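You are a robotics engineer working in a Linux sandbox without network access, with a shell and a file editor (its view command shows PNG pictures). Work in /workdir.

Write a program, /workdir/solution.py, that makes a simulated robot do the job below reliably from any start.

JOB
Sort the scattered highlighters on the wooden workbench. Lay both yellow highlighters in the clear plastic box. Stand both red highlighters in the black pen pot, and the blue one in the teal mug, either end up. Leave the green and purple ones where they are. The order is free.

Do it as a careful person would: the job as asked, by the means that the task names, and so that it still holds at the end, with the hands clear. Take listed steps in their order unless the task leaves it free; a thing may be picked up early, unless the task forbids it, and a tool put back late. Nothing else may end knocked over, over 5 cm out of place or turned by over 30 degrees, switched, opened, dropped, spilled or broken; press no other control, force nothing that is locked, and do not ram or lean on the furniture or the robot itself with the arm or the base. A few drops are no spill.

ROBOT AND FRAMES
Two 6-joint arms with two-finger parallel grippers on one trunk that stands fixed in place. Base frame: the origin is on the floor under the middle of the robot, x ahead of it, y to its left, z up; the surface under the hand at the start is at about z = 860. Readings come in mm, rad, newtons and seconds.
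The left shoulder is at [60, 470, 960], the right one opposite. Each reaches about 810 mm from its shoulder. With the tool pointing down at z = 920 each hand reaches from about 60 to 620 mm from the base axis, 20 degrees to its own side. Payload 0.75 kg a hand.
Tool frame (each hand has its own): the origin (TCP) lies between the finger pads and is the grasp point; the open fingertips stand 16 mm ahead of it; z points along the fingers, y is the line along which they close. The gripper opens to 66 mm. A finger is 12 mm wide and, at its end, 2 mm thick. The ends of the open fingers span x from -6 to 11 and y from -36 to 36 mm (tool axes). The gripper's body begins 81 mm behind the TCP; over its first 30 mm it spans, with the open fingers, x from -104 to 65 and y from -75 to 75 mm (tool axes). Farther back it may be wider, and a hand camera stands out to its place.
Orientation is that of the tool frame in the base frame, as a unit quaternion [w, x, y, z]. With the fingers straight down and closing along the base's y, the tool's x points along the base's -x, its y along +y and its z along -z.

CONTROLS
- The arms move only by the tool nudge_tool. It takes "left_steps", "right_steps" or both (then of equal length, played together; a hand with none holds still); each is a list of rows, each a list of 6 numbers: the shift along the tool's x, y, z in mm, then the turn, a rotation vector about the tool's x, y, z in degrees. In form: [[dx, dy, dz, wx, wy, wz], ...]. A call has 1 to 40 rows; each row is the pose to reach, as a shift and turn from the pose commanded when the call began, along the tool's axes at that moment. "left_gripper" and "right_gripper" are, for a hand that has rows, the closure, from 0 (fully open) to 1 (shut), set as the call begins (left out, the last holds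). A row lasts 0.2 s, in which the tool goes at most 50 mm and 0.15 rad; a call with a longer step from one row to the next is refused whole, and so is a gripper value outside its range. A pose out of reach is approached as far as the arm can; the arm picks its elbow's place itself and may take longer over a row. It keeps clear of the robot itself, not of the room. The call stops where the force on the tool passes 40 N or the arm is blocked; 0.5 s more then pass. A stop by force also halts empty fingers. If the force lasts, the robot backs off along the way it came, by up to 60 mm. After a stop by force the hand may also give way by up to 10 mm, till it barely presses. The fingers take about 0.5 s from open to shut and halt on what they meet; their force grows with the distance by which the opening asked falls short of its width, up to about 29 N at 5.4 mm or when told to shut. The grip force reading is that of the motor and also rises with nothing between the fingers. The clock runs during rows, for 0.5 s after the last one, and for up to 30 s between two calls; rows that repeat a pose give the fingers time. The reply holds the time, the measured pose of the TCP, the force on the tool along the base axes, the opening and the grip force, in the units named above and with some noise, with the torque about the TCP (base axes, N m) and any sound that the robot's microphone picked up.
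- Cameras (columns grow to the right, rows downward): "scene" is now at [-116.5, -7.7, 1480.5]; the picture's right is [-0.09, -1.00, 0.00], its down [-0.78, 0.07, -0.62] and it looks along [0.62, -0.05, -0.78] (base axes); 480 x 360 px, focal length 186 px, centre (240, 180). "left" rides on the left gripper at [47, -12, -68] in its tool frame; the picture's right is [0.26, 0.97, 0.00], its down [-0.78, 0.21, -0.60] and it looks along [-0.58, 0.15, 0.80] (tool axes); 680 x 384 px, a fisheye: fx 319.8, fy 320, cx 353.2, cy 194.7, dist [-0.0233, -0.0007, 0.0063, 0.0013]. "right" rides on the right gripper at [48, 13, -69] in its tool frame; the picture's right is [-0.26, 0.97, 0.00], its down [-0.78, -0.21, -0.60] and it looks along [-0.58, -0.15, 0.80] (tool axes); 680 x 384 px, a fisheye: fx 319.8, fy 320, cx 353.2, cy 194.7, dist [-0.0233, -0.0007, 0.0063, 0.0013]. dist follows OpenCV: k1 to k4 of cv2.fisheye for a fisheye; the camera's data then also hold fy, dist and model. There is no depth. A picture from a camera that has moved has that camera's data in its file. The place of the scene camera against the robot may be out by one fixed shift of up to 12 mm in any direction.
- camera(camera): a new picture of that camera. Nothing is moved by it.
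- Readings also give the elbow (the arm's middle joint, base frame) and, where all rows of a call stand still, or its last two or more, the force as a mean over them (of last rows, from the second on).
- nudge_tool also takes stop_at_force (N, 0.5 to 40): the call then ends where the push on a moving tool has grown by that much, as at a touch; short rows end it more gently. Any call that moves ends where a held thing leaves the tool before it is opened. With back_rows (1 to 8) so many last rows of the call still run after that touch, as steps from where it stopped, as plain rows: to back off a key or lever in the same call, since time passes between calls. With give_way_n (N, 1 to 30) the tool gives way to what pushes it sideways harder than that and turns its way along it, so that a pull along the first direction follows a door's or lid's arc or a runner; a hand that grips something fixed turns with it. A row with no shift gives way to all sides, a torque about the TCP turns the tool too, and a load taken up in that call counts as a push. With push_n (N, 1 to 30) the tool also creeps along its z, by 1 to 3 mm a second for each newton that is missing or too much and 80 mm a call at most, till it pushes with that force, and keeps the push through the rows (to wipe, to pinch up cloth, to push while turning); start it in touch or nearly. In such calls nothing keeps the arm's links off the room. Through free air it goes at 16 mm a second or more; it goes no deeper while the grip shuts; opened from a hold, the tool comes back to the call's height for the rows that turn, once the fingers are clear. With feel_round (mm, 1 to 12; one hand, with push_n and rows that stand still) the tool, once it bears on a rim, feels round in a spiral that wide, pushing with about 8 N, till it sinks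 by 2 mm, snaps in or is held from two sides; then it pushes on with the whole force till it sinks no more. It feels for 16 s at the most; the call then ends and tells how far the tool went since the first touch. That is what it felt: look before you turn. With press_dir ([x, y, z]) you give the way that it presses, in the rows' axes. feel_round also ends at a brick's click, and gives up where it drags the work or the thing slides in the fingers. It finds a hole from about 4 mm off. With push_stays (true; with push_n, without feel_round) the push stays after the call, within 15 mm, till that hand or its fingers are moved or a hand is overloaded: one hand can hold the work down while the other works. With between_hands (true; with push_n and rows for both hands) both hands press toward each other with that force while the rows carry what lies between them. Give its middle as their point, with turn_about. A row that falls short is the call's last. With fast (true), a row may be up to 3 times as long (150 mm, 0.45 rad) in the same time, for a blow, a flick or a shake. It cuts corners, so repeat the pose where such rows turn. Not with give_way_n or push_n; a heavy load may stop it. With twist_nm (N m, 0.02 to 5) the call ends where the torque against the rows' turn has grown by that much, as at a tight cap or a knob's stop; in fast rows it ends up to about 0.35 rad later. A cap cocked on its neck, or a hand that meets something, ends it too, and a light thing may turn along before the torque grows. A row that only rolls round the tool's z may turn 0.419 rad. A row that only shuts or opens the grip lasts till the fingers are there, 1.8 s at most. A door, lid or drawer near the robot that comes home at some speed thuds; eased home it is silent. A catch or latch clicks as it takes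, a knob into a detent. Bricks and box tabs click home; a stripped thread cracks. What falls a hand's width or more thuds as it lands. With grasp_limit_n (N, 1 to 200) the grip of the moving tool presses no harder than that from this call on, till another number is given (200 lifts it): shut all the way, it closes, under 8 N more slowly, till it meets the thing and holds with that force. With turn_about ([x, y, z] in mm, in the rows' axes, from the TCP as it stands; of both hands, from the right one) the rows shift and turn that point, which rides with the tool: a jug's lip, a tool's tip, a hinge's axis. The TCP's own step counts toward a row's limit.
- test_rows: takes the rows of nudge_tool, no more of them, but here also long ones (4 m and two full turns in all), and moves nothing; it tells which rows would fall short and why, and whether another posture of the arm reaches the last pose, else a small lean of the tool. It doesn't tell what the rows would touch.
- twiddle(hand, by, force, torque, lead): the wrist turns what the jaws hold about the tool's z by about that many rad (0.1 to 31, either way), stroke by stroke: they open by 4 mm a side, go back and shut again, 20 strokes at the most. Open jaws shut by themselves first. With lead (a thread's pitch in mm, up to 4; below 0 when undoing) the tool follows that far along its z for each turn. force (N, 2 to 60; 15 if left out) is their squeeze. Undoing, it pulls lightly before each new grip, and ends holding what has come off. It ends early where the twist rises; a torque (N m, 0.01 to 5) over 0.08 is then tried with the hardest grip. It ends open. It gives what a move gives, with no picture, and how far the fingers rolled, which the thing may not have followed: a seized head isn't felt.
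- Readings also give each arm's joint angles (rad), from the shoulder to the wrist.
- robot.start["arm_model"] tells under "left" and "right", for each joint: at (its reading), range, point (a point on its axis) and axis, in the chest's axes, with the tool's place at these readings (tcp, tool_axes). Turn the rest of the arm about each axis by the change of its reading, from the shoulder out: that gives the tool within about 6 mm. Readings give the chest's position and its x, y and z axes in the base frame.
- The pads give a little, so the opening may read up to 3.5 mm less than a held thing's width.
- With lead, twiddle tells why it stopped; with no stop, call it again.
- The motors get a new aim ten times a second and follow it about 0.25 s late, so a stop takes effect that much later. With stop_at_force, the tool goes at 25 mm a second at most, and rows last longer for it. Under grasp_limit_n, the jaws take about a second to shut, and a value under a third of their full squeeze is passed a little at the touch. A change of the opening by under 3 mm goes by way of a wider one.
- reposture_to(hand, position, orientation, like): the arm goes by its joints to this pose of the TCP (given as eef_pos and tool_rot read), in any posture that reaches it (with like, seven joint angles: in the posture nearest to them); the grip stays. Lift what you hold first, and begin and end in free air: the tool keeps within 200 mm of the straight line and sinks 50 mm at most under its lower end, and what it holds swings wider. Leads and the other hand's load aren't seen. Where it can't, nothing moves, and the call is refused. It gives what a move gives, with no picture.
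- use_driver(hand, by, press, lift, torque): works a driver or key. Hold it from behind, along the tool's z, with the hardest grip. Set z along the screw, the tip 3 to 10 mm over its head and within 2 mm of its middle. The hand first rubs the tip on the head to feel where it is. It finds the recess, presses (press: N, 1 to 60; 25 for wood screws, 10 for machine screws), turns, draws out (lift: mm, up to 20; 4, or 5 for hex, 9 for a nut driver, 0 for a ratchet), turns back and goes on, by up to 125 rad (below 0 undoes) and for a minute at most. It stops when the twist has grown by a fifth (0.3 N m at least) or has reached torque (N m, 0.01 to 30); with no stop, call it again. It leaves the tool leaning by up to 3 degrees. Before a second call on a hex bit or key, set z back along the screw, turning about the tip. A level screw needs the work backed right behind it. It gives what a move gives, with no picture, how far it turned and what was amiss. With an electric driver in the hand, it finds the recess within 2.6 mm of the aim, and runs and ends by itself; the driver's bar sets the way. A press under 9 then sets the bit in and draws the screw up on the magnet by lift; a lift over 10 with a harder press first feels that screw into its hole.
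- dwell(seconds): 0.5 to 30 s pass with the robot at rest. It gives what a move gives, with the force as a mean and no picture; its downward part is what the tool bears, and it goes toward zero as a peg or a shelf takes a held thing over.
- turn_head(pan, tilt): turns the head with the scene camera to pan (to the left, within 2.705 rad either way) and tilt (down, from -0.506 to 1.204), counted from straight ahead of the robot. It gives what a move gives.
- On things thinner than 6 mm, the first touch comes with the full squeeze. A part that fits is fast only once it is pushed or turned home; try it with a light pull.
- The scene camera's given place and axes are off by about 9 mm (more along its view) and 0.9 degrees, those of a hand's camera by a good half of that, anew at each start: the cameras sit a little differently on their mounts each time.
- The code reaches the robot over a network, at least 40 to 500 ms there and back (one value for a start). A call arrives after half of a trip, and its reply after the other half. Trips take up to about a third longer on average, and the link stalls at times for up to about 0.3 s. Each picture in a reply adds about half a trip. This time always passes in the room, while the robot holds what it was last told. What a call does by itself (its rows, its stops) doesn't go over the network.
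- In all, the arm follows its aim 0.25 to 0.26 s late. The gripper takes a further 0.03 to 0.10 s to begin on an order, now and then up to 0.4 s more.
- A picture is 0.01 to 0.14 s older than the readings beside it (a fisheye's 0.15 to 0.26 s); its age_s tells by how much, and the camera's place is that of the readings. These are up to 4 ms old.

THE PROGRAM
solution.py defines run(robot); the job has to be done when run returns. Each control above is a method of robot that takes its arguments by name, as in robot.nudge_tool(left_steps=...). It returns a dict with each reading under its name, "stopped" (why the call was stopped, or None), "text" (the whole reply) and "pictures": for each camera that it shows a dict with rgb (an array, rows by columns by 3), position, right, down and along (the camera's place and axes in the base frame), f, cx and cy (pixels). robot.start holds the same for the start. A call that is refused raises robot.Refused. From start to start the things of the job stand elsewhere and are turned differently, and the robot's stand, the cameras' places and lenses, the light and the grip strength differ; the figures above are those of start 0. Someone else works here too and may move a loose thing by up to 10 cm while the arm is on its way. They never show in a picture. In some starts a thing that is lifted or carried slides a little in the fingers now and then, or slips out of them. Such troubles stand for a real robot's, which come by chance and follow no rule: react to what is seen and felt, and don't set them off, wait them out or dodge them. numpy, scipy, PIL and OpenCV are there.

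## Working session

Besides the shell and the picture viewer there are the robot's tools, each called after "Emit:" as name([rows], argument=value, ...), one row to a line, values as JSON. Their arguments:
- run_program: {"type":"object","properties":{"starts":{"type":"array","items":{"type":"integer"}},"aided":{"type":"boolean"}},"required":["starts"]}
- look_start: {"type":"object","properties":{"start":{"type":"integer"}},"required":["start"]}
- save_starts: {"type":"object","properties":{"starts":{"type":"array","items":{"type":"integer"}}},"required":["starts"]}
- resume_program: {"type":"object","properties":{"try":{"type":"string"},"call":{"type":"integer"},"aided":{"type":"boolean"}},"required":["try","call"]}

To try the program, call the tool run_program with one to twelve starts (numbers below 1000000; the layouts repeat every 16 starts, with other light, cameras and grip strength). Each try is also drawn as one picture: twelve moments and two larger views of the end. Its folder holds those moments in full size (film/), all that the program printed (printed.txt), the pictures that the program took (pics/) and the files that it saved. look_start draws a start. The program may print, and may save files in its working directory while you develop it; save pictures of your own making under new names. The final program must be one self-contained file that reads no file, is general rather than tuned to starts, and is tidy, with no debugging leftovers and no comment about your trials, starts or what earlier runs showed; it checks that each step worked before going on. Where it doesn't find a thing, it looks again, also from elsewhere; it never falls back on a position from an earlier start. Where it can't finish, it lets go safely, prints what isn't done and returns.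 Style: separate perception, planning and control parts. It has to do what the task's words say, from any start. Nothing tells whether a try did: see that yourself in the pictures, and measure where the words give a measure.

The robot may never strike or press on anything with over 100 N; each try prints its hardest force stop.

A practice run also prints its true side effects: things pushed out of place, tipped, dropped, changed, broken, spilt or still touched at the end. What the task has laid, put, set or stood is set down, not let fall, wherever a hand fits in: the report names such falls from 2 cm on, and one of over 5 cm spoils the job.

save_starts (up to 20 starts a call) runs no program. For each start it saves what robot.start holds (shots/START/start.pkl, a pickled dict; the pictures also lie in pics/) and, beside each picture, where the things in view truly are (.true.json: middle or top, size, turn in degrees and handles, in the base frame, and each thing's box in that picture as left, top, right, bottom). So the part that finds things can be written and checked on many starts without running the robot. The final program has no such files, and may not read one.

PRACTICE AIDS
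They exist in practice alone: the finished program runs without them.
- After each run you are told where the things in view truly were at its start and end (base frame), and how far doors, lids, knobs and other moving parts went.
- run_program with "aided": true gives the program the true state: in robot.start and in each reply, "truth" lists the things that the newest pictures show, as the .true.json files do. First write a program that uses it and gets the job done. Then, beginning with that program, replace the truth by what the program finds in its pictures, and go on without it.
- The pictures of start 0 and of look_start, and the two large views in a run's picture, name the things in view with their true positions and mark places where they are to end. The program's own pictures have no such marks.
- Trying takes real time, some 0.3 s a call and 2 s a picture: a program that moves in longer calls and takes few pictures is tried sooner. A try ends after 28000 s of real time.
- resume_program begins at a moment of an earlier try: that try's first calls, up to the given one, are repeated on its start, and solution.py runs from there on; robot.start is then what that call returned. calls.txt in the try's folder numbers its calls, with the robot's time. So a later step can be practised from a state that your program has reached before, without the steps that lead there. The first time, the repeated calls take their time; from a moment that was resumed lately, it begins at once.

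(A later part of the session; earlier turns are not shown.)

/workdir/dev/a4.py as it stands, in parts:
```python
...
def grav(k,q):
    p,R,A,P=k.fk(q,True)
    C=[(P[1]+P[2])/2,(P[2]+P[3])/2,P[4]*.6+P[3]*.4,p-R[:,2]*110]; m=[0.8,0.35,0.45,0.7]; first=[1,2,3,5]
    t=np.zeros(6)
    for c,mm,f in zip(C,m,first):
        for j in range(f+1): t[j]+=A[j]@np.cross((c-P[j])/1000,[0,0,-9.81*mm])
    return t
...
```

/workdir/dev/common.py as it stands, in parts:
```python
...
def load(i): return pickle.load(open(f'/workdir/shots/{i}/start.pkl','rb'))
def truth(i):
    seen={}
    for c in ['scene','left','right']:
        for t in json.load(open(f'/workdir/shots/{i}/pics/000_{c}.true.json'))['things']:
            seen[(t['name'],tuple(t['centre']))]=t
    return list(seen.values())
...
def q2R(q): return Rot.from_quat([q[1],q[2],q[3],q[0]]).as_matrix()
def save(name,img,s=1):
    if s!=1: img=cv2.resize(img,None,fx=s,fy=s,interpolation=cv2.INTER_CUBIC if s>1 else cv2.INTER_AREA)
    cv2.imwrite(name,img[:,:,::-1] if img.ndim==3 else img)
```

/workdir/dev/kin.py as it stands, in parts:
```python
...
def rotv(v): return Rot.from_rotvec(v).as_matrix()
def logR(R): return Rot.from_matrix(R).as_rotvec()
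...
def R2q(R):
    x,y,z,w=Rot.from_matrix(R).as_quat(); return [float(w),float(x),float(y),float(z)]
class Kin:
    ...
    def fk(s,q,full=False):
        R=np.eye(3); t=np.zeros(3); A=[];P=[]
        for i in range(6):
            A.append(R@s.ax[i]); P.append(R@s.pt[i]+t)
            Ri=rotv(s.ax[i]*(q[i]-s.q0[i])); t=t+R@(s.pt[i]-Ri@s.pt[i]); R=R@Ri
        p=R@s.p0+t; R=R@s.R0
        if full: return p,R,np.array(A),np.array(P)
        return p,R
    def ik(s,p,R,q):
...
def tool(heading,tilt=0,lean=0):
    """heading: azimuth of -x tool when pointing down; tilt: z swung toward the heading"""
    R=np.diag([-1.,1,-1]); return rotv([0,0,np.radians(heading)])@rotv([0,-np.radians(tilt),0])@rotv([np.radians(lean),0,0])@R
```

View /tmp/a.png

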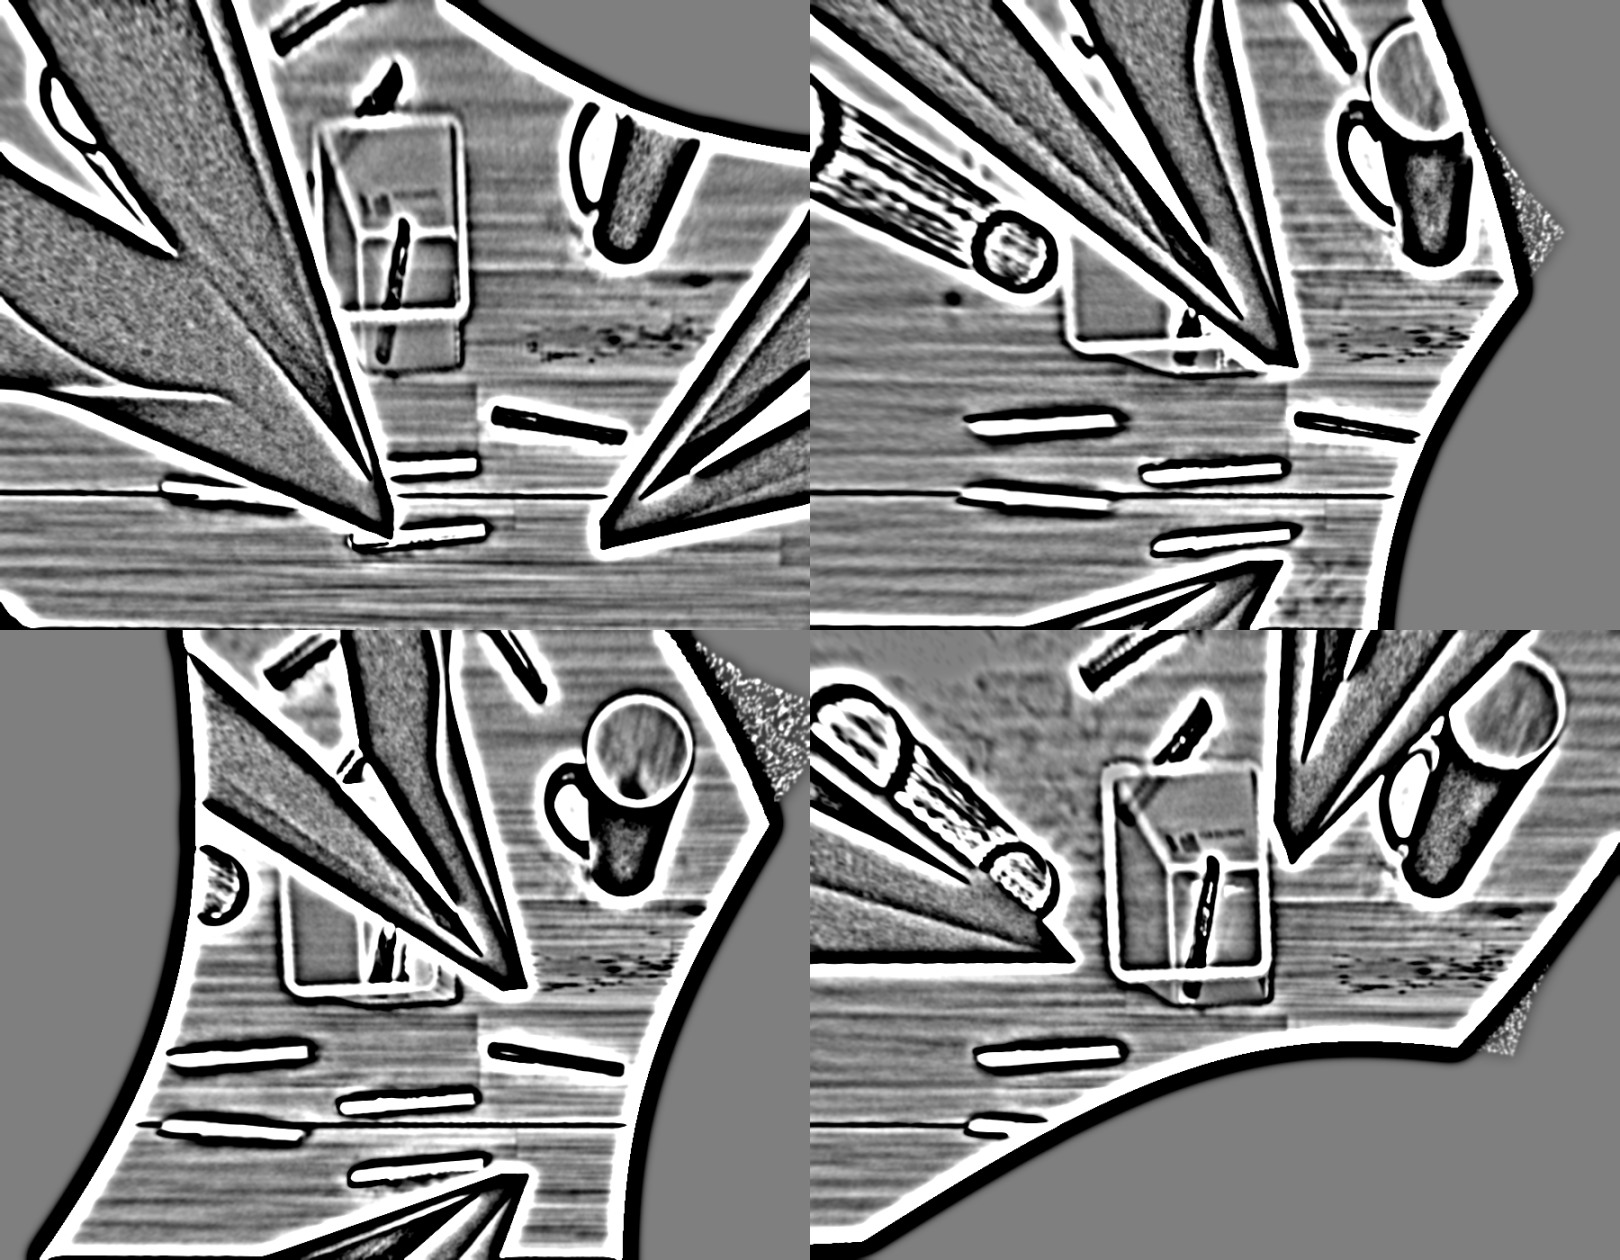

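```bash
cd /workdir; cat dev/kin.py > solution.py; cat >> solution.py <<'EOF'
import pickle
LOG=[]
def ik2(k,p,R):
    best=None
    for j6 in (-2,0,2):
        q=k.q0.copy(); q[1:]=[0.3,1.2,0,1.3,j6]
        q,e=k.ik(p,R,q)
        if q[4]<0.2: e+=100
        if best is None or e<best[1]-0.1: best=(q,e)
    return best
class Arm:
    def __init__(s,robot,side):
        s.r=robot; s.side=side; s.k=Kin(robot.start,side); s.last=robot.start
    def note(s,tag,rep):
        s.last=rep; LOG.append((s.side,tag,s.cp.copy(),s.cR.copy(),rep))
    def rep(s,p,R):
        r=s.r.reposture_to(hand=s.side,position=[float(v) for v in p],orientation=R2q(R)); s.cp=np.array(p,float); s.cR=R; s.note('repost',r); s.qc=s.k.ik(s.cp,R,s.k.q0)[0]
    def go(s,p,R,grip=None,hold=1):
        q,e=ik2(s.k,np.array(p,float),R)
        if e>1: print('skip',s.side,p,q.round(2),round(e)); return False
        n=1
        while True:
            P=[s.k.fk(s.qc+(q-s.qc)*f) for f in np.arange(n+1)/n]
            if all(np.linalg.norm(a[0]-b[0])<35 and np.linalg.norm(logR(a[1].T@b[1]))<0.135 for a,b in zip(P,P[1:])): break
            n+=1
        P=P[1:]+[P[-1]]*hold
        for i in range(0,len(P),20):
            rows=[[float(v) for v in np.r_[s.cR.T@(a-s.cp),np.degrees(logR(s.cR.T@b))]] for a,b in P[i:i+20]]
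            a={s.side+'_steps':rows}
            if grip is not None: a[s.side+'_gripper']=grip
            r=s.r.nudge_tool(**a); s.cp,s.cR=P[i:i+20][-1]
        s.qc=q; s.note('go',r)
        if r['stopped']: print(s.side,p,r['stopped'])
        return True
    def pic(s,cam=None):
        r=s.r.camera(camera=cam or s.side); LOG.append((s.side,'pic',s.cp.copy(),s.cR.copy(),r))
def poses(T,sg):
    o={t['name']:np.array(t['centre'])*[1,sg,1] for t in T}
    pens=sorted([np.array(t['centre'])*[1,sg,1] for t in T if t['name']=='highlighter' and t['centre'][0]<500],key=lambda c:-c[1])
    out=[((260,130,1080),tool(0,-10)),((330,200,1060),tool(-60,0)),((400,200,1060),tool(-110,-10)),((330,60,1060),tool(45,-10)),((330,100,1060),tool(90,-30)),((420,150,1070),tool(30,-20)),((420,100,1070),tool(-35,15))]
    for c in (pens[0],pens[2]):
        out+=[(c+[0,50,140],tool(-90,20)),(c+[0,30,80],tool(-90,30)),(c+[0,50,140],tool(-90,20)),(c+[0,20,140],tool(90,-25)),(c+[0,20,70],tool(90,-30)),(c+[0,20,140],tool(90,-25))]
    b=o['plastic box']; c=o['pen pot' if sg>0 else 'mug']
    d=rotv(np.radians(35)*np.array([0.7,0.7,0])*-1)
    out+=[(b*[1,1,0]+[-100,100,1060],d@tool(90)),(b*[1,1,0]+[-40,40,1020],d@tool(90)),(b*[1,1,0]+[-100,100,1060],tool(-40,15)),(b*[1,1,0]+[-40,40,1030],d@tool(0))]
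    out+=[(c*[1,1,0]+[-130,60,1080],tool(-30,10)),(c*[1,1,0]+[-70,30,1080],tool(120,-35)),(c*[1,1,0]+[-20,10,1080],tool(125,-48))]
    return out
def run(robot):
    L=Arm(robot,'left'); Rr=Arm(robot,'right')
    L.rep([250,330,1100],tool(0)); Rr.rep([250,-330,1100],tool(0))
    L.pic('scene'); T=LOG[-1][4]['truth']
    T=T['things'] if isinstance(T,dict) else T
    for A,sg in((Rr,-1),(L,1)):
        M=np.diag([1.,sg,1])
        for p,R in poses(T,sg):
            if A.go(M@np.array(p),M@R@M): A.pic()
        A.go([250,330*sg,1100],tool(0))
    if abs(robot.start['head pan, tilt'][0]-0.201)<0.0005:
        L.go([360,70,1150],tool(90,-30))
        for roll,g in [(r,0.78) for r in (0,30,60,90,120,150,180,210)]+[(180,0),(90,0)]:
            if Rr.go([400,0,1040],tool(0,88)@rotv([0,0,np.radians(roll)]),grip=g,hold=4): Rr.pic('left')
        Rr.go([300,-250,1060],tool(0)); L.go([300,250,1060],tool(0,-30))
        for g in (0,0.25,0.5,0.78,1): L.go([300,250,1060],tool(0,-30),grip=g,hold=5); L.pic()
    pickle.dump((robot.start,LOG),open('log.pkl','wb'))
EOF
python3 -c "
from solution import *
import sys; sys.path.insert(0,'dev')
from common import truth,load
np.set_printoptions(precision=2,suppress=True,linewidth=200)
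s=load(1)
k=Kin(s,'left')
for p,R in poses(truth(1),1)+[((360,70,1150),tool(90,-30))]:
    q,e=ik2(k,np.array(p,float),R); print(np.array(p),R[:,2],q,round(e,1))
k=Kin(s,'right')
for roll in (0,30,60,90,120,150,180,210): print(ik2(k,np.array([400,0,1040.]),tool(0,88)@rotv([0,0,np.radians(roll)])))
"
```

```text
[ 260  130 1080] [-0.17  0.   -0.98] [0.97 0.19 1.27 0.15 1.78 0.99] 0.0
[ 330  200 1060] [ 0.  0. -1.] [ 0.79  0.08  1.48 -0.    1.59 -0.26] 0.0
[ 400  200 1060] [ 0.06  0.16 -0.98] [ 0.75  0.31  1.17 -0.16  1.73 -1.2 ] 0.0
[ 330   60 1060] [-0.12 -0.12 -0.98] [0.92 0.48 0.9  0.18 1.74 1.73] 0.0
[ 330  100 1060] [-0.   -0.5  -0.87] [0.79 0.08 1.56 0.4  1.14 2.25] 0.0
[ 420  150 1070] [-0.3  -0.17 -0.94] [0.6  0.61 0.68 0.35 1.99 1.24] 0.0
[ 420  100 1070] [ 0.21 -0.15 -0.97] [ 0.82  0.39  1.02 -0.05  1.48  0.21] 0.0
[ 344.  224. 1007.] [ 0.   -0.34 -0.94] [ 0.56 -0.05  1.85  0.32  1.17 -1.11] 0.0
[344. 204. 947.] [ 0.   -0.5  -0.87] [ 0.53  0.01  2.04  0.59  0.9  -1.37] 0.0
[ 344.  224. 1007.] [ 0.   -0.34 -0.94] [ 0.56 -0.05  1.85  0.32  1.17 -1.11] 0.0
[ 344.  194. 1007.] [-0.   -0.42 -0.91] [ 0.59 -0.03  1.84  0.4   1.1   2.02] 0.0
[344. 194. 937.] [-0.   -0.5  -0.87] [0.56 0.04 2.04 0.6  0.86 1.77] 0.0
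[ 344.  194. 1007.] [-0.   -0.42 -0.91] [ 0.59 -0.03  1.84  0.4   1.1   2.02] 0.0
[ 376.   34. 1007.] [ 0.   -0.34 -0.94] [ 0.86  0.45  1.15  0.23  1.28 -0.75] 0.0
[376.  14. 947.] [ 0.   -0.5  -0.87] [ 0.85  0.46  1.38  0.42  0.93 -0.92] 0.0
[ 376.   34. 1007.] [ 0.   -0.34 -0.94] [ 0.86  0.45  1.15  0.23  1.28 -0.75] 0.0
[ 376.    4. 1007.] [-0.   -0.42 -0.91] [0.88 0.5  1.1  0.29 1.22 2.39] 0.0
[376.   4. 937.] [-0.   -0.5  -0.87] [0.86 0.5  1.36 0.43 0.92 2.23] 0.0
[ 376.    4. 1007.] [-0.   -0.42 -0.91] [0.88 0.5  1.1  0.29 1.22 2.39] 0.0
[ 438.   94. 1060.] [ 0.4  -0.4  -0.82] [0.78 0.21 1.42 0.   0.91 2.35] 0.0
[ 498.   34. 1020.] [ 0.4  -0.4  -0.82] [0.78 0.54 1.04 0.   0.95 2.35] 0.0
[ 438.   94. 1060.] [ 0.2  -0.17 -0.97] [ 0.79  0.46  0.94 -0.02  1.48  0.09] 0.0
[ 498.   34. 1030.] [ 0.4  -0.4  -0.82] [0.78 0.54 1.01 0.   0.99 0.78] 0.0
[ 439.  192. 1080.] [ 0.15 -0.09 -0.98] [ 0.64  0.28  1.15 -0.02  1.55  0.12] 0.0
[ 499.  162. 1080.] [ 0.29 -0.5  -0.82] [0.5  0.26 1.28 0.34 1.09 2.51] 0.0
[ 549.  142. 1080.] [ 0.43 -0.61 -0.67] [0.47 0.33 1.28 0.5  0.82 2.45] 0.0
[ 360   70 1150] [-0.   -0.5  -0.87] [0.79 0.27 0.99 0.36 1.49 2.4 ] 0.0
(array([ 1.28,  0.6 ,  1.41, -1.66,  1.29,  2.01]), np.float64(0.00026429109059848606))
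(array([ 1.28,  0.6 ,  1.41, -1.66,  1.29,  2.54]), np.float64(0.0001725934350290145))
(array([ 1.28,  0.6 ,  1.41, -1.66,  1.29,  3.05]), np.float64(1.566348026632128))
(array([ 1.28,  0.6 ,  1.41, -1.66,  1.29, -2.7 ]), np.float64(0.011345768998741453))
(array([ 1.28,  0.6 ,  1.41, -1.66,  1.29, -2.17]), np.float64(0.012140410866694696))
(array([ 1.28,  0.6 ,  1.41, -1.66,  1.29, -1.65]), np.float64(0.018512350877190848))
(array([ 1.28,  0.6 ,  1.41, -1.66,  1.29, -1.13]), np.float64(0.00011150798063050025))
(array([ 1.28,  0.6 ,  1.41, -1.66,  1.29, -0.6 ]), np.float64(0.0011748970517350657))
```

```bash
cd /workdir; sed -i 's/L.go(\[360,70,1150\]/L.go([370,60,1185]/; s/(0,30,60,90,120,150,180,210)\]+\[(180,0),(90,0)\]/(90,120,150,180,210,240,270,315,360)]+[(360,0),(270,0)]/' solution.py; grep -n "L.go(\[370" -A2 solution.py
```

```text
94:        L.go([370,60,1185],tool(90,-30))
95-        for roll,g in [(r,0.78) for r in (90,120,150,180,210,240,270,315,360)]+[(360,0),(270,0)]:
96-            if Rr.go([400,0,1040],tool(0,88)@rotv([0,0,np.radians(roll)]),grip=g,hold=4): Rr.pic('left')
```

Emit:
run_program(starts=[1,5,6,10], aided=true)

```text
start 1: the program ran to its end; ended at 243 s after 155 calls; force stops 0; side effects: none; picture: runs/004_start1/film.png
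truly, at the start (base frame, mm): highlighter middle [376.0, -16.0, 867.0], turned 5.0 degrees; plastic box middle [538.0, -6.0, 893.0], turned -90.0 degrees; highlighter middle [303.0, -26.0, 867.0], turned 5.0 degrees; highlighter middle [344.0, 174.0, 867.0], turned -5.0 degrees; pen pot middle [569.0, 132.0, 909.0], turned 132.0 degrees; highlighter middle [425.0, 164.0, 867.0], turned 5.0 degrees; highlighter middle [420.0, -176.0, 867.0], turned -10.0 degrees; mug middle [514.0, -232.0, 907.0], turned 3.0 degrees; highlighter cap middle [296.0, 29.0, 870.0], turned 5.0 degrees; highlighter cap middle [373.0, 40.0, 870.0], turned 5.0 degrees; highlighter cap middle [347.0, 230.0, 870.0], turned -5.0 degrees; highlighter cap middle [427.0, -121.0, 870.0], turned -10.0 degrees; highlighter cap middle [423.0, 220.0, 870.0], turned 5.0 degrees; highlighter middle [531.0, -19.0, 871.0], turned -102.0 degrees; highlighter cap middle [585.0, -28.0, 874.0], turned -102.0 degrees
truly, at the end (base frame, mm): highlighter middle [376.0, -16.0, 867.0], turned 5.0 degrees; plastic box middle [538.0, -6.0, 893.0], turned -90.0 degrees; highlighter middle [303.0, -26.0, 867.0], turned 5.0 degrees; highlighter middle [344.0, 174.0, 867.0], turned -5.0 degrees; pen pot middle [569.0, 132.0, 909.0], turned 132.0 degrees; highlighter middle [425.0, 164.0, 867.0], turned 5.0 degrees; highlighter middle [420.0, -176.0, 867.0], turned -10.0 degrees; mug middle [587.0, -282.0, 907.0], turned 1.0 degrees; highlighter cap middle [347.0, 230.0, 870.0], turned -5.0 degrees; highlighter cap middle [423.0, 220.0, 870.0], turned 5.0 degrees; highlighter cap middle [427.0, -121.0, 870.0], turned -10.0 degrees; highlighter cap middle [296.0, 29.0, 870.0], turned 5.0 degrees; highlighter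 cap middle [373.0, 40.0, 870.0], turned 5.0 degrees; highlighter middle [531.0, -19.0, 871.0], turned -102.0 degrees; highlighter cap middle [585.0, -28.0, 874.0], turned -102.0 degrees

start 5: the program ran to its end; ended at 204 s after 119 calls; force stops 0; side effects: none; picture: runs/004_start5/film.png
truly, at the start (base frame, mm): highlighter middle [376.0, -16.0, 867.0], turned 5.0 degrees; plastic box middle [558.0, -7.0, 893.0], turned 92.0 degrees; highlighter middle [303.0, -26.0, 867.0], turned 5.0 degrees; highlighter middle [344.0, 174.0, 867.0], turned -5.0 degrees; pen pot middle [609.0, 209.0, 909.0], turned -178.0 degrees; highlighter middle [425.0, 164.0, 867.0], turned 5.0 degrees; highlighter middle [420.0, -176.0, 867.0], turned -10.0 degrees; mug middle [635.0, -223.0, 907.0], turned 90.0 degrees; highlighter cap middle [296.0, 29.0, 870.0], turned 5.0 degrees; highlighter cap middle [373.0, 40.0, 870.0], turned 5.0 degrees; highlighter cap middle [347.0, 230.0, 870.0], turned -5.0 degrees; highlighter cap middle [423.0, 220.0, 870.0], turned 5.0 degrees; highlighter cap middle [427.0, -121.0, 870.0], turned -10.0 degrees; highlighter cap middle [510.0, 14.0, 874.0], turned 80.0 degrees; highlighter middle [565.0, 7.0, 871.0], turned 80.0 degrees
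truly, at the end (base frame, mm): highlighter middle [376.0, -16.0, 867.0], turned 5.0 degrees; plastic box middle [558.0, -7.0, 893.0], turned 92.0 degrees; highlighter middle [303.0, -26.0, 867.0], turned 5.0 degrees; highlighter middle [344.0, 174.0, 867.0], turned -5.0 degrees; pen pot middle [609.0, 209.0, 909.0], turned -178.0 degrees; highlighter middle [425.0, 164.0, 867.0], turned 5.0 degrees; highlighter middle [420.0, -176.0, 867.0], turned -10.0 degrees; mug middle [635.0, -223.0, 907.0], turned 90.0 degrees; highlighter cap middle [347.0, 230.0, 870.0], turned -5.0 degrees; highlighter cap middle [423.0, 220.0, 870.0], turned 5.0 degrees; highlighter cap middle [427.0, -121.0, 870.0], turned -10.0 degrees; highlighter cap middle [296.0, 29.0, 870.0], turned 5.0 degrees; highlighter cap middle [373.0, 40.0, 870.0], turned 5.0 degrees

start 6: the program ran to its end; ended at 181 s after 119 calls; force stops 0; side effects: none; picture: runs/004_start6/film.png
truly, at the start (base frame, mm): highlighter middle [376.0, -66.0, 867.0], turned 5.0 degrees; plastic box middle [525.0, -40.0, 893.0], turned -86.0 degrees; highlighter middle [303.0, -76.0, 867.0], turned 5.0 degrees; highlighter middle [344.0, 124.0, 867.0], turned -5.0 degrees; pen pot middle [542.0, 139.0, 909.0], turned 5.0 degrees; highlighter middle [425.0, 114.0, 867.0], turned 5.0 degrees; highlighter middle [420.0, -226.0, 867.0], turned -10.0 degrees; mug middle [536.0, -285.0, 907.0], turned 136.0 degrees; highlighter cap middle [296.0, -21.0, 870.0], turned 5.0 degrees; highlighter cap middle [373.0, -10.0, 870.0], turned 5.0 degrees; highlighter cap middle [427.0, -171.0, 870.0], turned -10.0 degrees; highlighter cap middle [347.0, 180.0, 870.0], turned -5.0 degrees; highlighter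 cap middle [423.0, 170.0, 870.0], turned 5.0 degrees; highlighter middle [518.0, -54.0, 871.0], turned -99.0 degrees; highlighter cap middle [574.0, -60.0, 874.0], turned -99.0 degrees
truly, at the end (base frame, mm): highlighter middle [376.0, -66.0, 867.0], turned 5.0 degrees; plastic box middle [525.0, -40.0, 893.0], turned -86.0 degrees; highlighter middle [303.0, -76.0, 867.0], turned 5.0 degrees; highlighter middle [344.0, 124.0, 867.0], turned -5.0 degrees; pen pot middle [542.0, 139.0, 909.0], turned 5.0 degrees; highlighter middle [425.0, 114.0, 867.0], turned 5.0 degrees; highlighter middle [420.0, -226.0, 867.0], turned -10.0 degrees; mug middle [536.0, -285.0, 907.0], turned 136.0 degrees; highlighter cap middle [347.0, 180.0, 870.0], turned -5.0 degrees; highlighter cap middle [423.0, 170.0, 870.0], turned 5.0 degrees; highlighter cap middle [427.0, -171.0, 870.0], turned -10.0 degrees; highlighter cap middle [296.0, -21.0, 870.0], turned 5.0 degrees; highlighter cap middle [373.0, -10.0, 870.0], turned 5.0 degrees; highlighter middle [519.0, -54.0, 871.0], turned -99.0 degrees

start 10: the program ran to its end; ended at 212 s after 119 calls; force stops 0; side effects: none; picture: runs/004_start10/film.png
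truly, at the start (base frame, mm): highlighter middle [376.0, -16.0, 867.0], turned 5.0 degrees; plastic box middle [550.0, -39.0, 893.0], turned -1.0 degrees; highlighter middle [303.0, -26.0, 867.0], turned 5.0 degrees; highlighter middle [344.0, 174.0, 867.0], turned -5.0 degrees; pen pot middle [548.0, 282.0, 909.0], turned -113.0 degrees; highlighter middle [425.0, 164.0, 867.0], turned 5.0 degrees; highlighter middle [420.0, -176.0, 867.0], turned -10.0 degrees; mug middle [642.0, -203.0, 907.0], turned -158.0 degrees; highlighter cap middle [347.0, 230.0, 870.0], turned -5.0 degrees; highlighter cap middle [296.0, 29.0, 870.0], turned 5.0 degrees; highlighter cap middle [423.0, 220.0, 870.0], turned 5.0 degrees; highlighter cap middle [373.0, 40.0, 870.0], turned 5.0 degrees; highlighter cap middle [427.0, -121.0, 870.0], turned -10.0 degrees; highlighter middle [563.0, -47.0, 871.0], turned -14.0 degrees; highlighter cap middle [574.0, 8.0, 874.0], turned -14.0 degrees
truly, at the end (base frame, mm): highlighter middle [376.0, -16.0, 867.0], turned 5.0 degrees; plastic box middle [550.0, -39.0, 893.0], turned -1.0 degrees; highlighter middle [303.0, -26.0, 867.0], turned 5.0 degrees; highlighter middle [344.0, 174.0, 867.0], turned -5.0 degrees; pen pot middle [548.0, 282.0, 909.0], turned -113.0 degrees; highlighter middle [425.0, 164.0, 867.0], turned 5.0 degrees; highlighter middle [420.0, -176.0, 867.0], turned -10.0 degrees; mug middle [642.0, -203.0, 907.0], turned -158.0 degrees; highlighter cap middle [347.0, 230.0, 870.0], turned -5.0 degrees; highlighter cap middle [423.0, 220.0, 870.0], turned 5.0 degrees; highlighter cap middle [427.0, -121.0, 870.0], turned -10.0 degrees; highlighter cap middle [296.0, 29.0, 870.0], turned 5.0 degrees; highlighter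 cap middle [373.0, 40.0, 870.0], turned 5.0 degrees
```

```bash
cd /workdir/dev; cat ../runs/004_*/printed.txt; python3 -c "
from common import *
st,L=pickle.load(open('../runs/004_start1/log.pkl','rb'))
P=[l[4]['pictures'] for l in L if l[1]=='pic']
ims=[p['left']['rgb'] for p in P[-16:]]
g=lambda a:(255*(a/255.)**0.7).astype(np.uint8)
a=[g(i[0:200,170:470]) for i in ims[:11]]; a=[a[i] for i in (0,2,3,6,8,9)]
save('/tmp/a.png',np.vstack([np.hstack(a[i:i+3]) for i in (0,3)]),2)
save('/tmp/b.png',g(np.vstack([np.hstack([ims[11],ims[13]]),np.hstack([ims[14],ims[15]])])))
"
```

```text
(no output)
```

View /tmp/a.png

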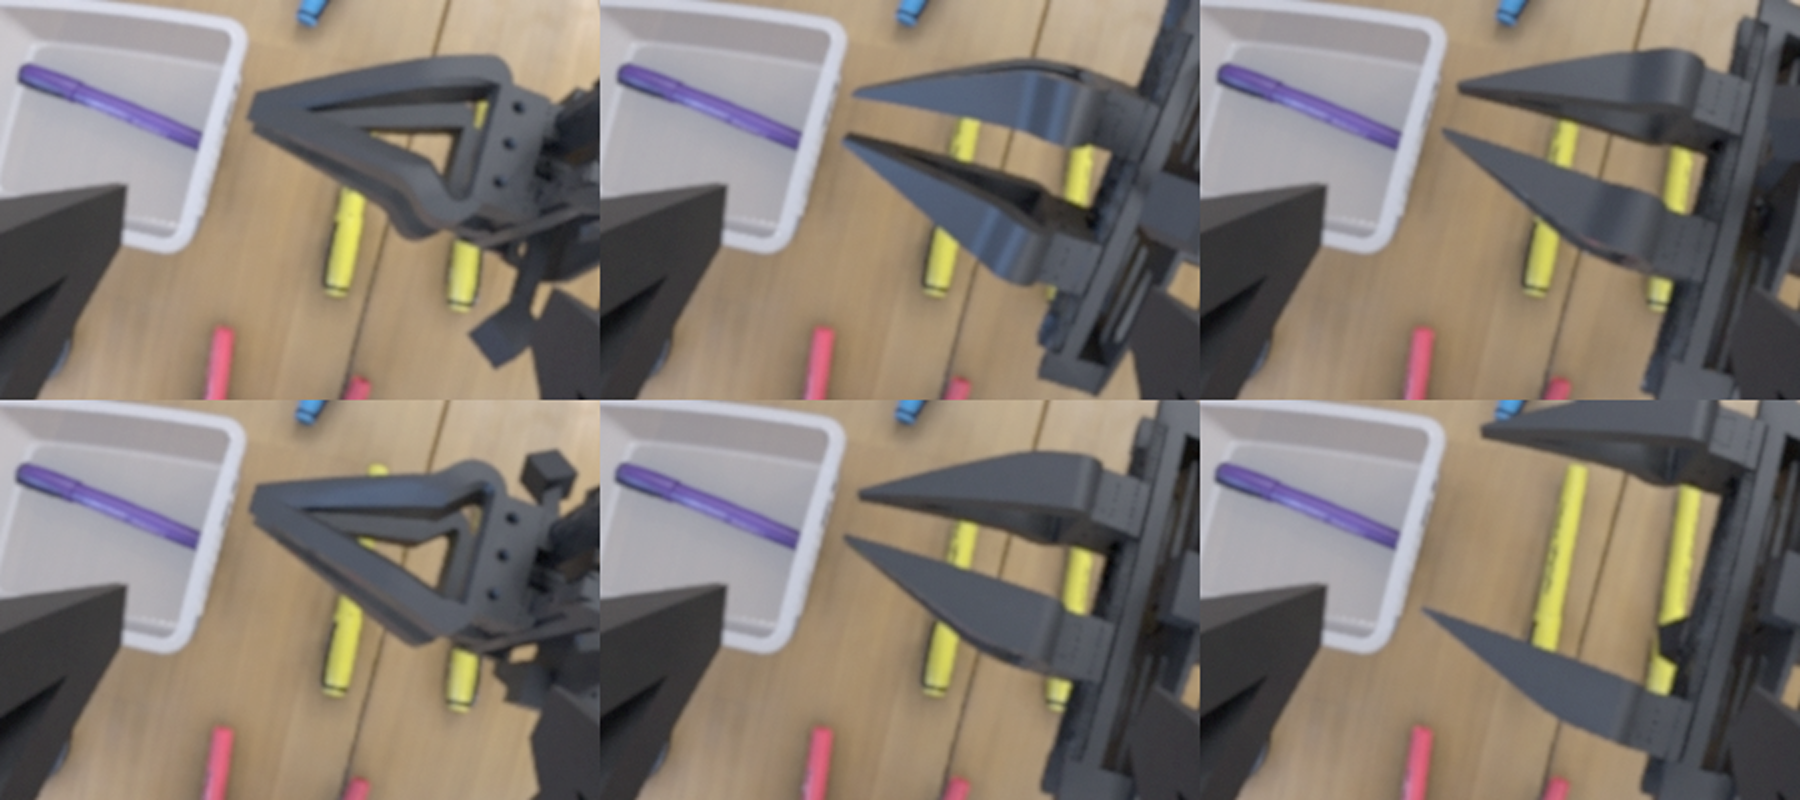

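View /tmp/b.png

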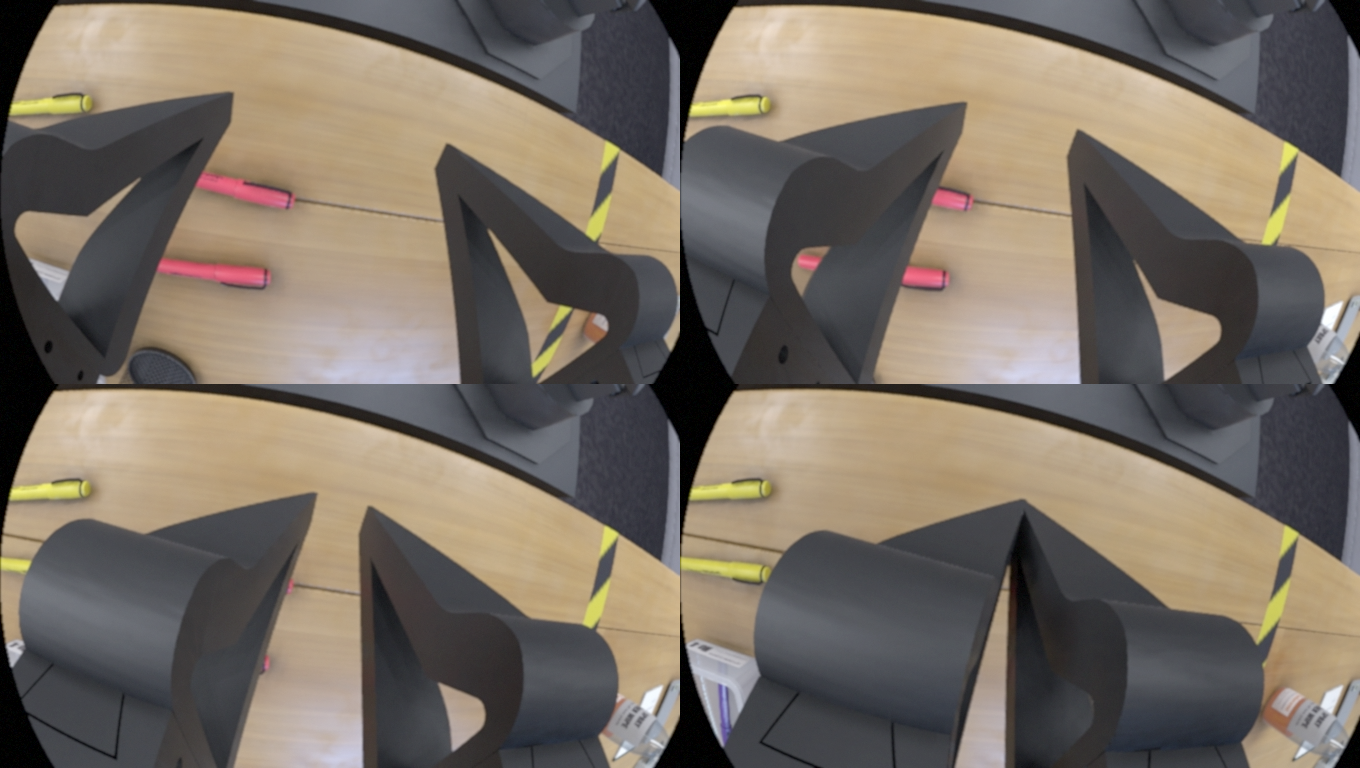

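```bash
cd /workdir/dev; cat > p_geom.py <<'EOF'
import itertools

import cv2
import numpy as np
from scipy.optimize import least_squares
from scipy.spatial.transform import Rotation

# ----------------------------------------------------------------------------
# The things of the job and the hand (mm)
# ----------------------------------------------------------------------------
BENCH_Z = 860.0
PEN_LENGTH, PEN_RADIUS = 144.5, 7.0
PEN_Z = BENCH_Z + PEN_RADIUS
UP = np.array([0.0, 0.0, 1.0])
SIDES = ("left", "right")


def unit(v):
    v = np.asarray(v, float)
    return v / np.maximum(np.linalg.norm(v, axis=-1, keepdims=True), 1e-12)


def rot(vector):
    """Rotation matrix (or a stack of them) of a rotation vector."""
    v = np.asarray(vector, float)
    angle = np.linalg.norm(v, axis=-1)[..., None, None] + 1e-12
    k = np.cross(v[..., None, :], -np.eye(3)) / angle
    return np.eye(3) + np.sin(angle) * k + (1 - np.cos(angle)) * k @ k


def rot_vector(matrix):
    return Rotation.from_matrix(matrix).as_rotvec()


def from_quaternion(q):
    return Rotation.from_quat([q[1], q[2], q[3], q[0]]).as_matrix()


def heading(angle):
    """Level unit vector (or a stack of them) at this azimuth."""
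    return np.stack([np.cos(angle), np.sin(angle), np.zeros_like(angle, float)], -1)
EOF
python3 - <<'EOF'
from p_geom import *
v=np.array([.3,-.2,.5]); print(np.abs(rot(v)-Rotation.from_rotvec(v).as_matrix()).max())
from common import *
# colour statistics of pens vs wood, after wood normalisation
import glob
def norm(rgb):
    f=rgb.astype(np.float32); hsv=cv2.cvtColor(f/255,cv2.COLOR_RGB2HSV); h,s,v=hsv.transpose(2,0,1)
    m=(h>15)&(h<46)&(s>0.3)&(v>0.15); w=np.median(f[m],0); return f*np.array([190,140,85])/w,w
H={'scene':np.zeros((180,100)),'hand':np.zeros((180,100))}
W=[]
for i in range(16):
    for c,p in load(i)['pictures'].items():
        n,w=norm(p['rgb']); W.append(w); hsv=cv2.cvtColor((n/255).astype(np.float32),cv2.COLOR_RGB2HSV).reshape(-1,3); hsv=hsv[hsv[:,2]>0.3]
        H['scene' if c=='scene' else 'hand']+=np.histogram2d((hsv[:,0]+30)%360,hsv[:,1],bins=[180,100],range=[[0,360],[0,1]])[0]
W=np.array(W); print(W.min(0),W.max(0),(W/W[:,:1]).min(0),(W/W[:,:1]).max(0))
im=np.vstack([np.log1p(H[k]).T[::-1]*25 for k in H]); im=cv2.applyColorMap(cv2.resize(np.clip(im,0,255).astype(np.uint8),None,fx=6,fy=3,interpolation=0),cv2.COLORMAP_INFERNO)
for h in range(0,360,30): cv2.putText(im,str((h-30)%360),(h*3,12),0,0.4,(255,255,255)); im[:,h*3]=80
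for s in range(0,600,60): im[s]=80
cv2.imwrite('/tmp/a.png',im)
EOF
```

```text
1.0197398481182063e-13
[81. 60. 41.] [234. 185. 129.] [1.         0.7361111  0.49264705] [1.         0.85820895 0.63432837]
```

View /tmp/a.png

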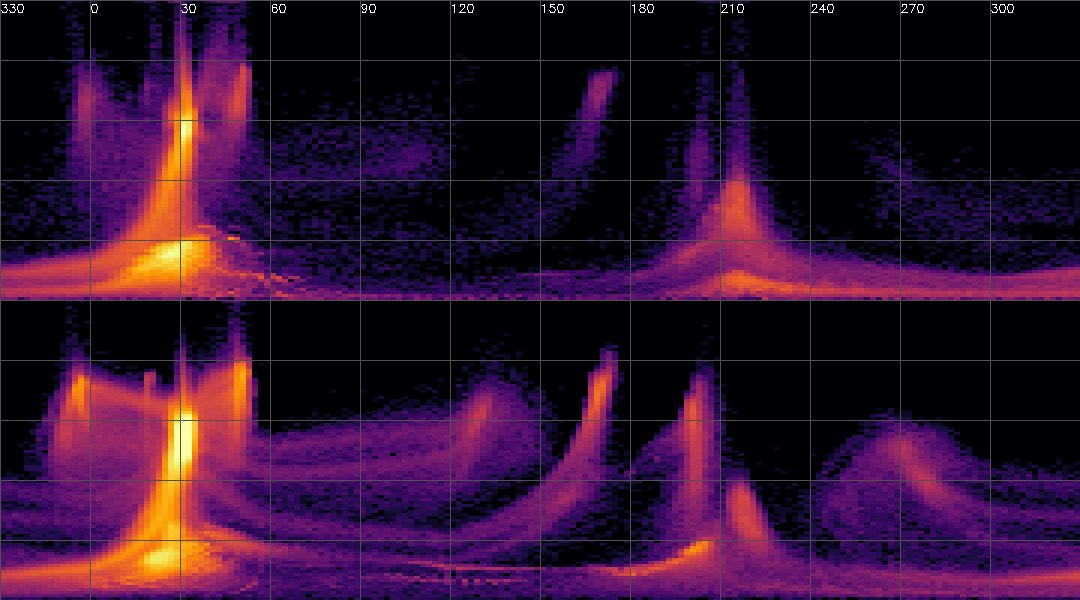

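```bash
cd /workdir/dev; cat > p_view.py <<'EOF'
from p_geom import *
# ----------------------------------------------------------------------------
# Perception: pictures and what is found in them
# ----------------------------------------------------------------------------
WOOD_RGB = np.array([190.0, 140.0, 85.0], np.float32)
COLOURS = {  # hue from, hue to (degrees), least saturation; with the wood as white balance
    "red": (338, 372, 0.42), "yellow": (41, 58, 0.45), "green": (70, 150, 0.38),
    "teal": (155, 183, 0.40), "blue": (187, 209, 0.30), "purple": (248, 315, 0.27)}
PEN_COLOURS = ("red", "yellow", "blue", "green", "purple")


def disc(size):
    return cv2.getStructuringElement(cv2.MORPH_ELLIPSE, (size, size))


class View:
    """One picture with its lens and the best known pose (R, t) of its camera."""

    def __init__(self, name, picture):
        self.name = name
        self.f = np.array([picture["f"], picture.get("fy", picture["f"])])
        self.centre = np.array([picture["cx"], picture["cy"]]) - 0.5
        self.dist = picture["dist"] if picture.get("model") == "fisheye" else None
        axes = np.stack([picture["right"], picture["down"], picture["along"]], 1)
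        self.R = self.given_R = Rotation.from_matrix(axes).as_matrix()
        self.t = self.given_t = np.array(picture["position"], float)
        self.rgb = self._balance(np.asarray(picture["rgb"], np.float32))
        self.hsv = cv2.cvtColor(self.rgb / 255, cv2.COLOR_RGB2HSV)
        self.hidden = self._hidden()

    def _balance(self, rgb):
        if self.dist is not None:
            rgb = cv2.GaussianBlur(rgb, (0, 0), 0.7)
        h, s, v = cv2.split(cv2.cvtColor(rgb / 255, cv2.COLOR_RGB2HSV))
        wood = (h > 15) & (h < 46) & (s > 0.3) & (v > 0.15)
        return rgb * (WOOD_RGB / np.median(rgb[wood], 0)) if wood.sum() > 500 else rgb

    def _hidden(self):
        """Pixels on or beside the robot's dark parts and the picture's border."""
        fisheye = self.dist is not None
        dark = ((self.hsv[..., 2] < 0.40) & (self.hsv[..., 1] < 0.55)) | (self.hsv[..., 2] < 0.15)
        dark = cv2.morphologyEx(dark.astype(np.uint8), cv2.MORPH_OPEN, disc(9 if fisheye else 3))
        dark[[0, -1]] = dark[:, [0, -1]] = 1
        return cv2.dilate(dark, disc(9 if fisheye else 5)) > 0

    def mask(self, colour):
        low, high, saturation = COLOURS[colour]
        h, s, v = cv2.split(self.hsv)
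        return (((h - low) % 360 < high - low) & (s > saturation) & (v > 0.22)).astype(np.uint8)

    def _bend(self, angle):
        return 1 + sum(k * angle ** (2 * i + 2) for i, k in enumerate(self.dist))

    def lens_rays(self, pixels):
        """Unit rays of pixels (column, row) in the camera's own frame."""
        xy = (np.asarray(pixels, float) - self.centre) / self.f
        radius = np.linalg.norm(xy, axis=-1, keepdims=True) + 1e-12
        angle = np.arctan(radius)
        if self.dist is not None:
            for _ in range(6):
                angle = radius / self._bend(angle)
        return np.concatenate([np.sin(angle) * xy / radius, np.cos(angle)], -1)

    def lens_pixels(self, points):
        """Pixels of points given in the camera's own frame."""
        radius = np.linalg.norm(points[..., :2], axis=-1, keepdims=True) + 1e-9
        angle = np.minimum(np.arctan2(radius, points[..., 2:]), 1.45)
        spread = np.tan(angle) if self.dist is None else angle * self._bend(angle)
        return self.centre + self.f * spread * points[..., :2] / radius

    def pixels(self, points):
        return self.lens_pixels((np.asarray(points, float) - self.t) @ self.R)

    def on_level(self, lens_rays, z):
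        """Where rays meet the level plane at height z."""
        rays = lens_rays @ self.R.T
        return self.t + rays * (z - self.t[2]) / np.minimum(rays[..., 2:], -0.02)

    def sample(self, image, points, outside=0):
        """Values of an image of this view at a 2-D array of points in the room."""
        pixels = self.pixels(points).astype(np.float32)
        return cv2.remap(image.astype(np.float32), pixels, None, cv2.INTER_LINEAR,
                         borderValue=(outside,) * 4)


class Streak:
    """A lying highlighter, or a part of one, in a view: rays to both ends of its axis."""

    def __init__(self, colour, rays, free, cap_lead):
        self.colour, self.rays, self.free = colour, rays, np.array(free)
        self.cap_lead = cap_lead  # how much thicker (mm) the second end is than the first


def find_streaks(view, colours=PEN_COLOURS, z=PEN_Z):
    streaks = []
    for colour in colours:
        mask = view.mask(colour)
        joined = cv2.morphologyEx(mask, cv2.MORPH_CLOSE, disc(3 if view.dist is None else 9))
        count, labels, stats, _ = cv2.connectedComponentsWithStats(joined)
        for label in range(1, count):
            if stats[label, cv2.CC_STAT_AREA] >= (10 if view.dist is None else 80):
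                blob = labels == label
                if mask[blob].mean() > 0.6:
                    streak = measure_streak(view, colour, np.argwhere(blob)[:, ::-1], z)
                    streaks += [streak] if streak else []
    return streaks


def measure_streak(view, colour, pixels, z):
    rays = view.lens_rays(pixels)
    points = view.on_level(rays, z)
    distance = np.linalg.norm(points - view.t, axis=1)
    if distance.max() > 5 * (view.t[2] - z):
        return None
    weight = distance ** 3 * (rays[:, 2] ** 3 if view.dist is None else 1)
    middle = np.average(points, 0, weight)
    axis = np.linalg.eigh(np.cov(points.T, aweights=weight))[1][:, -1]
    along = (points - middle) @ axis
    across = np.cross(points - middle, axis)[:, 2]
    # The thickness is measured square to the line of sight.
    normal = unit(np.cross(axis, middle - view.t))
    across = across * abs(np.cross(axis, UP) @ normal)
    length, width = np.ptp(along), np.sqrt(12 * np.average(across ** 2, weights=weight))
    if not (35 < length < 230 and 6 < width < 23 and length > 3 * width):
        return None
    ends, free, widths = [], [], []
    for sign in (-1, 1):
        depth = (sign * along).max() - sign * along
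        tip = depth < 3 + distance / view.f[0]
        free.append(not view.hidden[pixels[tip, 1], pixels[tip, 0]].any())
        widths.append(np.sqrt(12) * np.std(across[depth < 0.27 * length]))
        end = middle + sign * axis * (sign * along).max()
        overhang = 4.5 * abs((end - view.t) @ axis) / (view.t[2] - z)
        ends.append(end - sign * axis * overhang)
    return Streak(colour, unit(np.array(ends) - view.t) @ view.R, free, widths[1] - widths[0])
EOF
cat > a6.py <<'EOF'
from p_view import *
import common as C, kin as K, pickle, sys
from a4 import grav
np.set_printoptions(precision=1,suppress=True,linewidth=200)
def tpens(T):
    P=[]
    for t in T:
        if t['name']=='highlighter' and t['centre'][2]<869 and t['centre'][0]<500:
            a=np.radians(t['yaw']+90); c=np.array(t['centre'])+7.75*heading(a); P.append([c[0],c[1],a])
    P.sort(key=lambda a:a[0]); return list(zip(['yellow','red','yellow','blue','red'],map(np.array,P)))
def getdata(run,side):
    st,L=pickle.load(open(run+'/log.pkl','rb')); k=K.Kin(st,side); out=[]; last=None
    for l in L:
        if l[0]==side and l[1]!='pic': last=l
        if l[0]==side and l[1]=='pic' and side in l[4]['pictures']:
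            v=View(side,l[4]['pictures'][side]); r=last[4]
            v.Rm=K.q2R(r[side+'_tool_rot']); v.pm=np.array(r[side+'_eef_pos']); v.w=r[side+'_gripper_width']
            v.q=k.ik(v.pm,v.Rm,np.array(r[side+'_joint angles'])[k.idx])[0]; v.qc=k.ik(last[2],last[3],v.q)[0]; v.g=grav(k,v.q); v.fk=k.fk(v.q)
            v.sg=np.tanh((v.q-v.qc-np.array([0,.018,.014,0,0,0]))/0.004); v.truth=l[4].get('truth')
            v.S=find_streaks(v)
            if v.w>60: out.append(v)
    return k,out
def draw(v,extra=()):
    im=np.clip(v.rgb,0,255).astype(np.uint8).copy(); im[v.hidden]//=2
    for s in v.S:
        uv=v.lens_pixels(s.rays); cv2.line(im,*[tuple(int(x) for x in p.round()) for p in uv],(0,0,0),1)
        for p,f in zip(uv,s.free): cv2.circle(im,tuple(int(x) for x in p.round()),4,(255,255,255) if f else (255,0,255),1)
    for P in extra:
        for p in v.pixels(P): cv2.circle(im,tuple(int(x) for x in p.round()),1,(0,255,0),-1)
    return im
if __name__=='__main__':
    D={}
    for run,st in (('003_start5',5),('004_start1',1),('004_start5',5),('004_start6',6),('004_start10',10)):
        for side in SIDES: D[run,side]=getdata('../runs/'+run,side)+(tpens(C.truth(st)),)
    pickle.dump(D,open('/tmp/D.pkl','wb'))
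    V=D['004_start6','right'][1]; ims=[draw(V[i]) for i in (0,1,2,3,4,5,8,11,14,17,20,22,23,24,25)]
    C.save('/tmp/a.png',np.vstack([np.hstack(ims[i:i+3]) for i in range(0,15,3)]),0.8)
EOF
time python3 a6.py
```

```text
real	0m12.736s
user	0m9.862s
sys	0m3.971s
```

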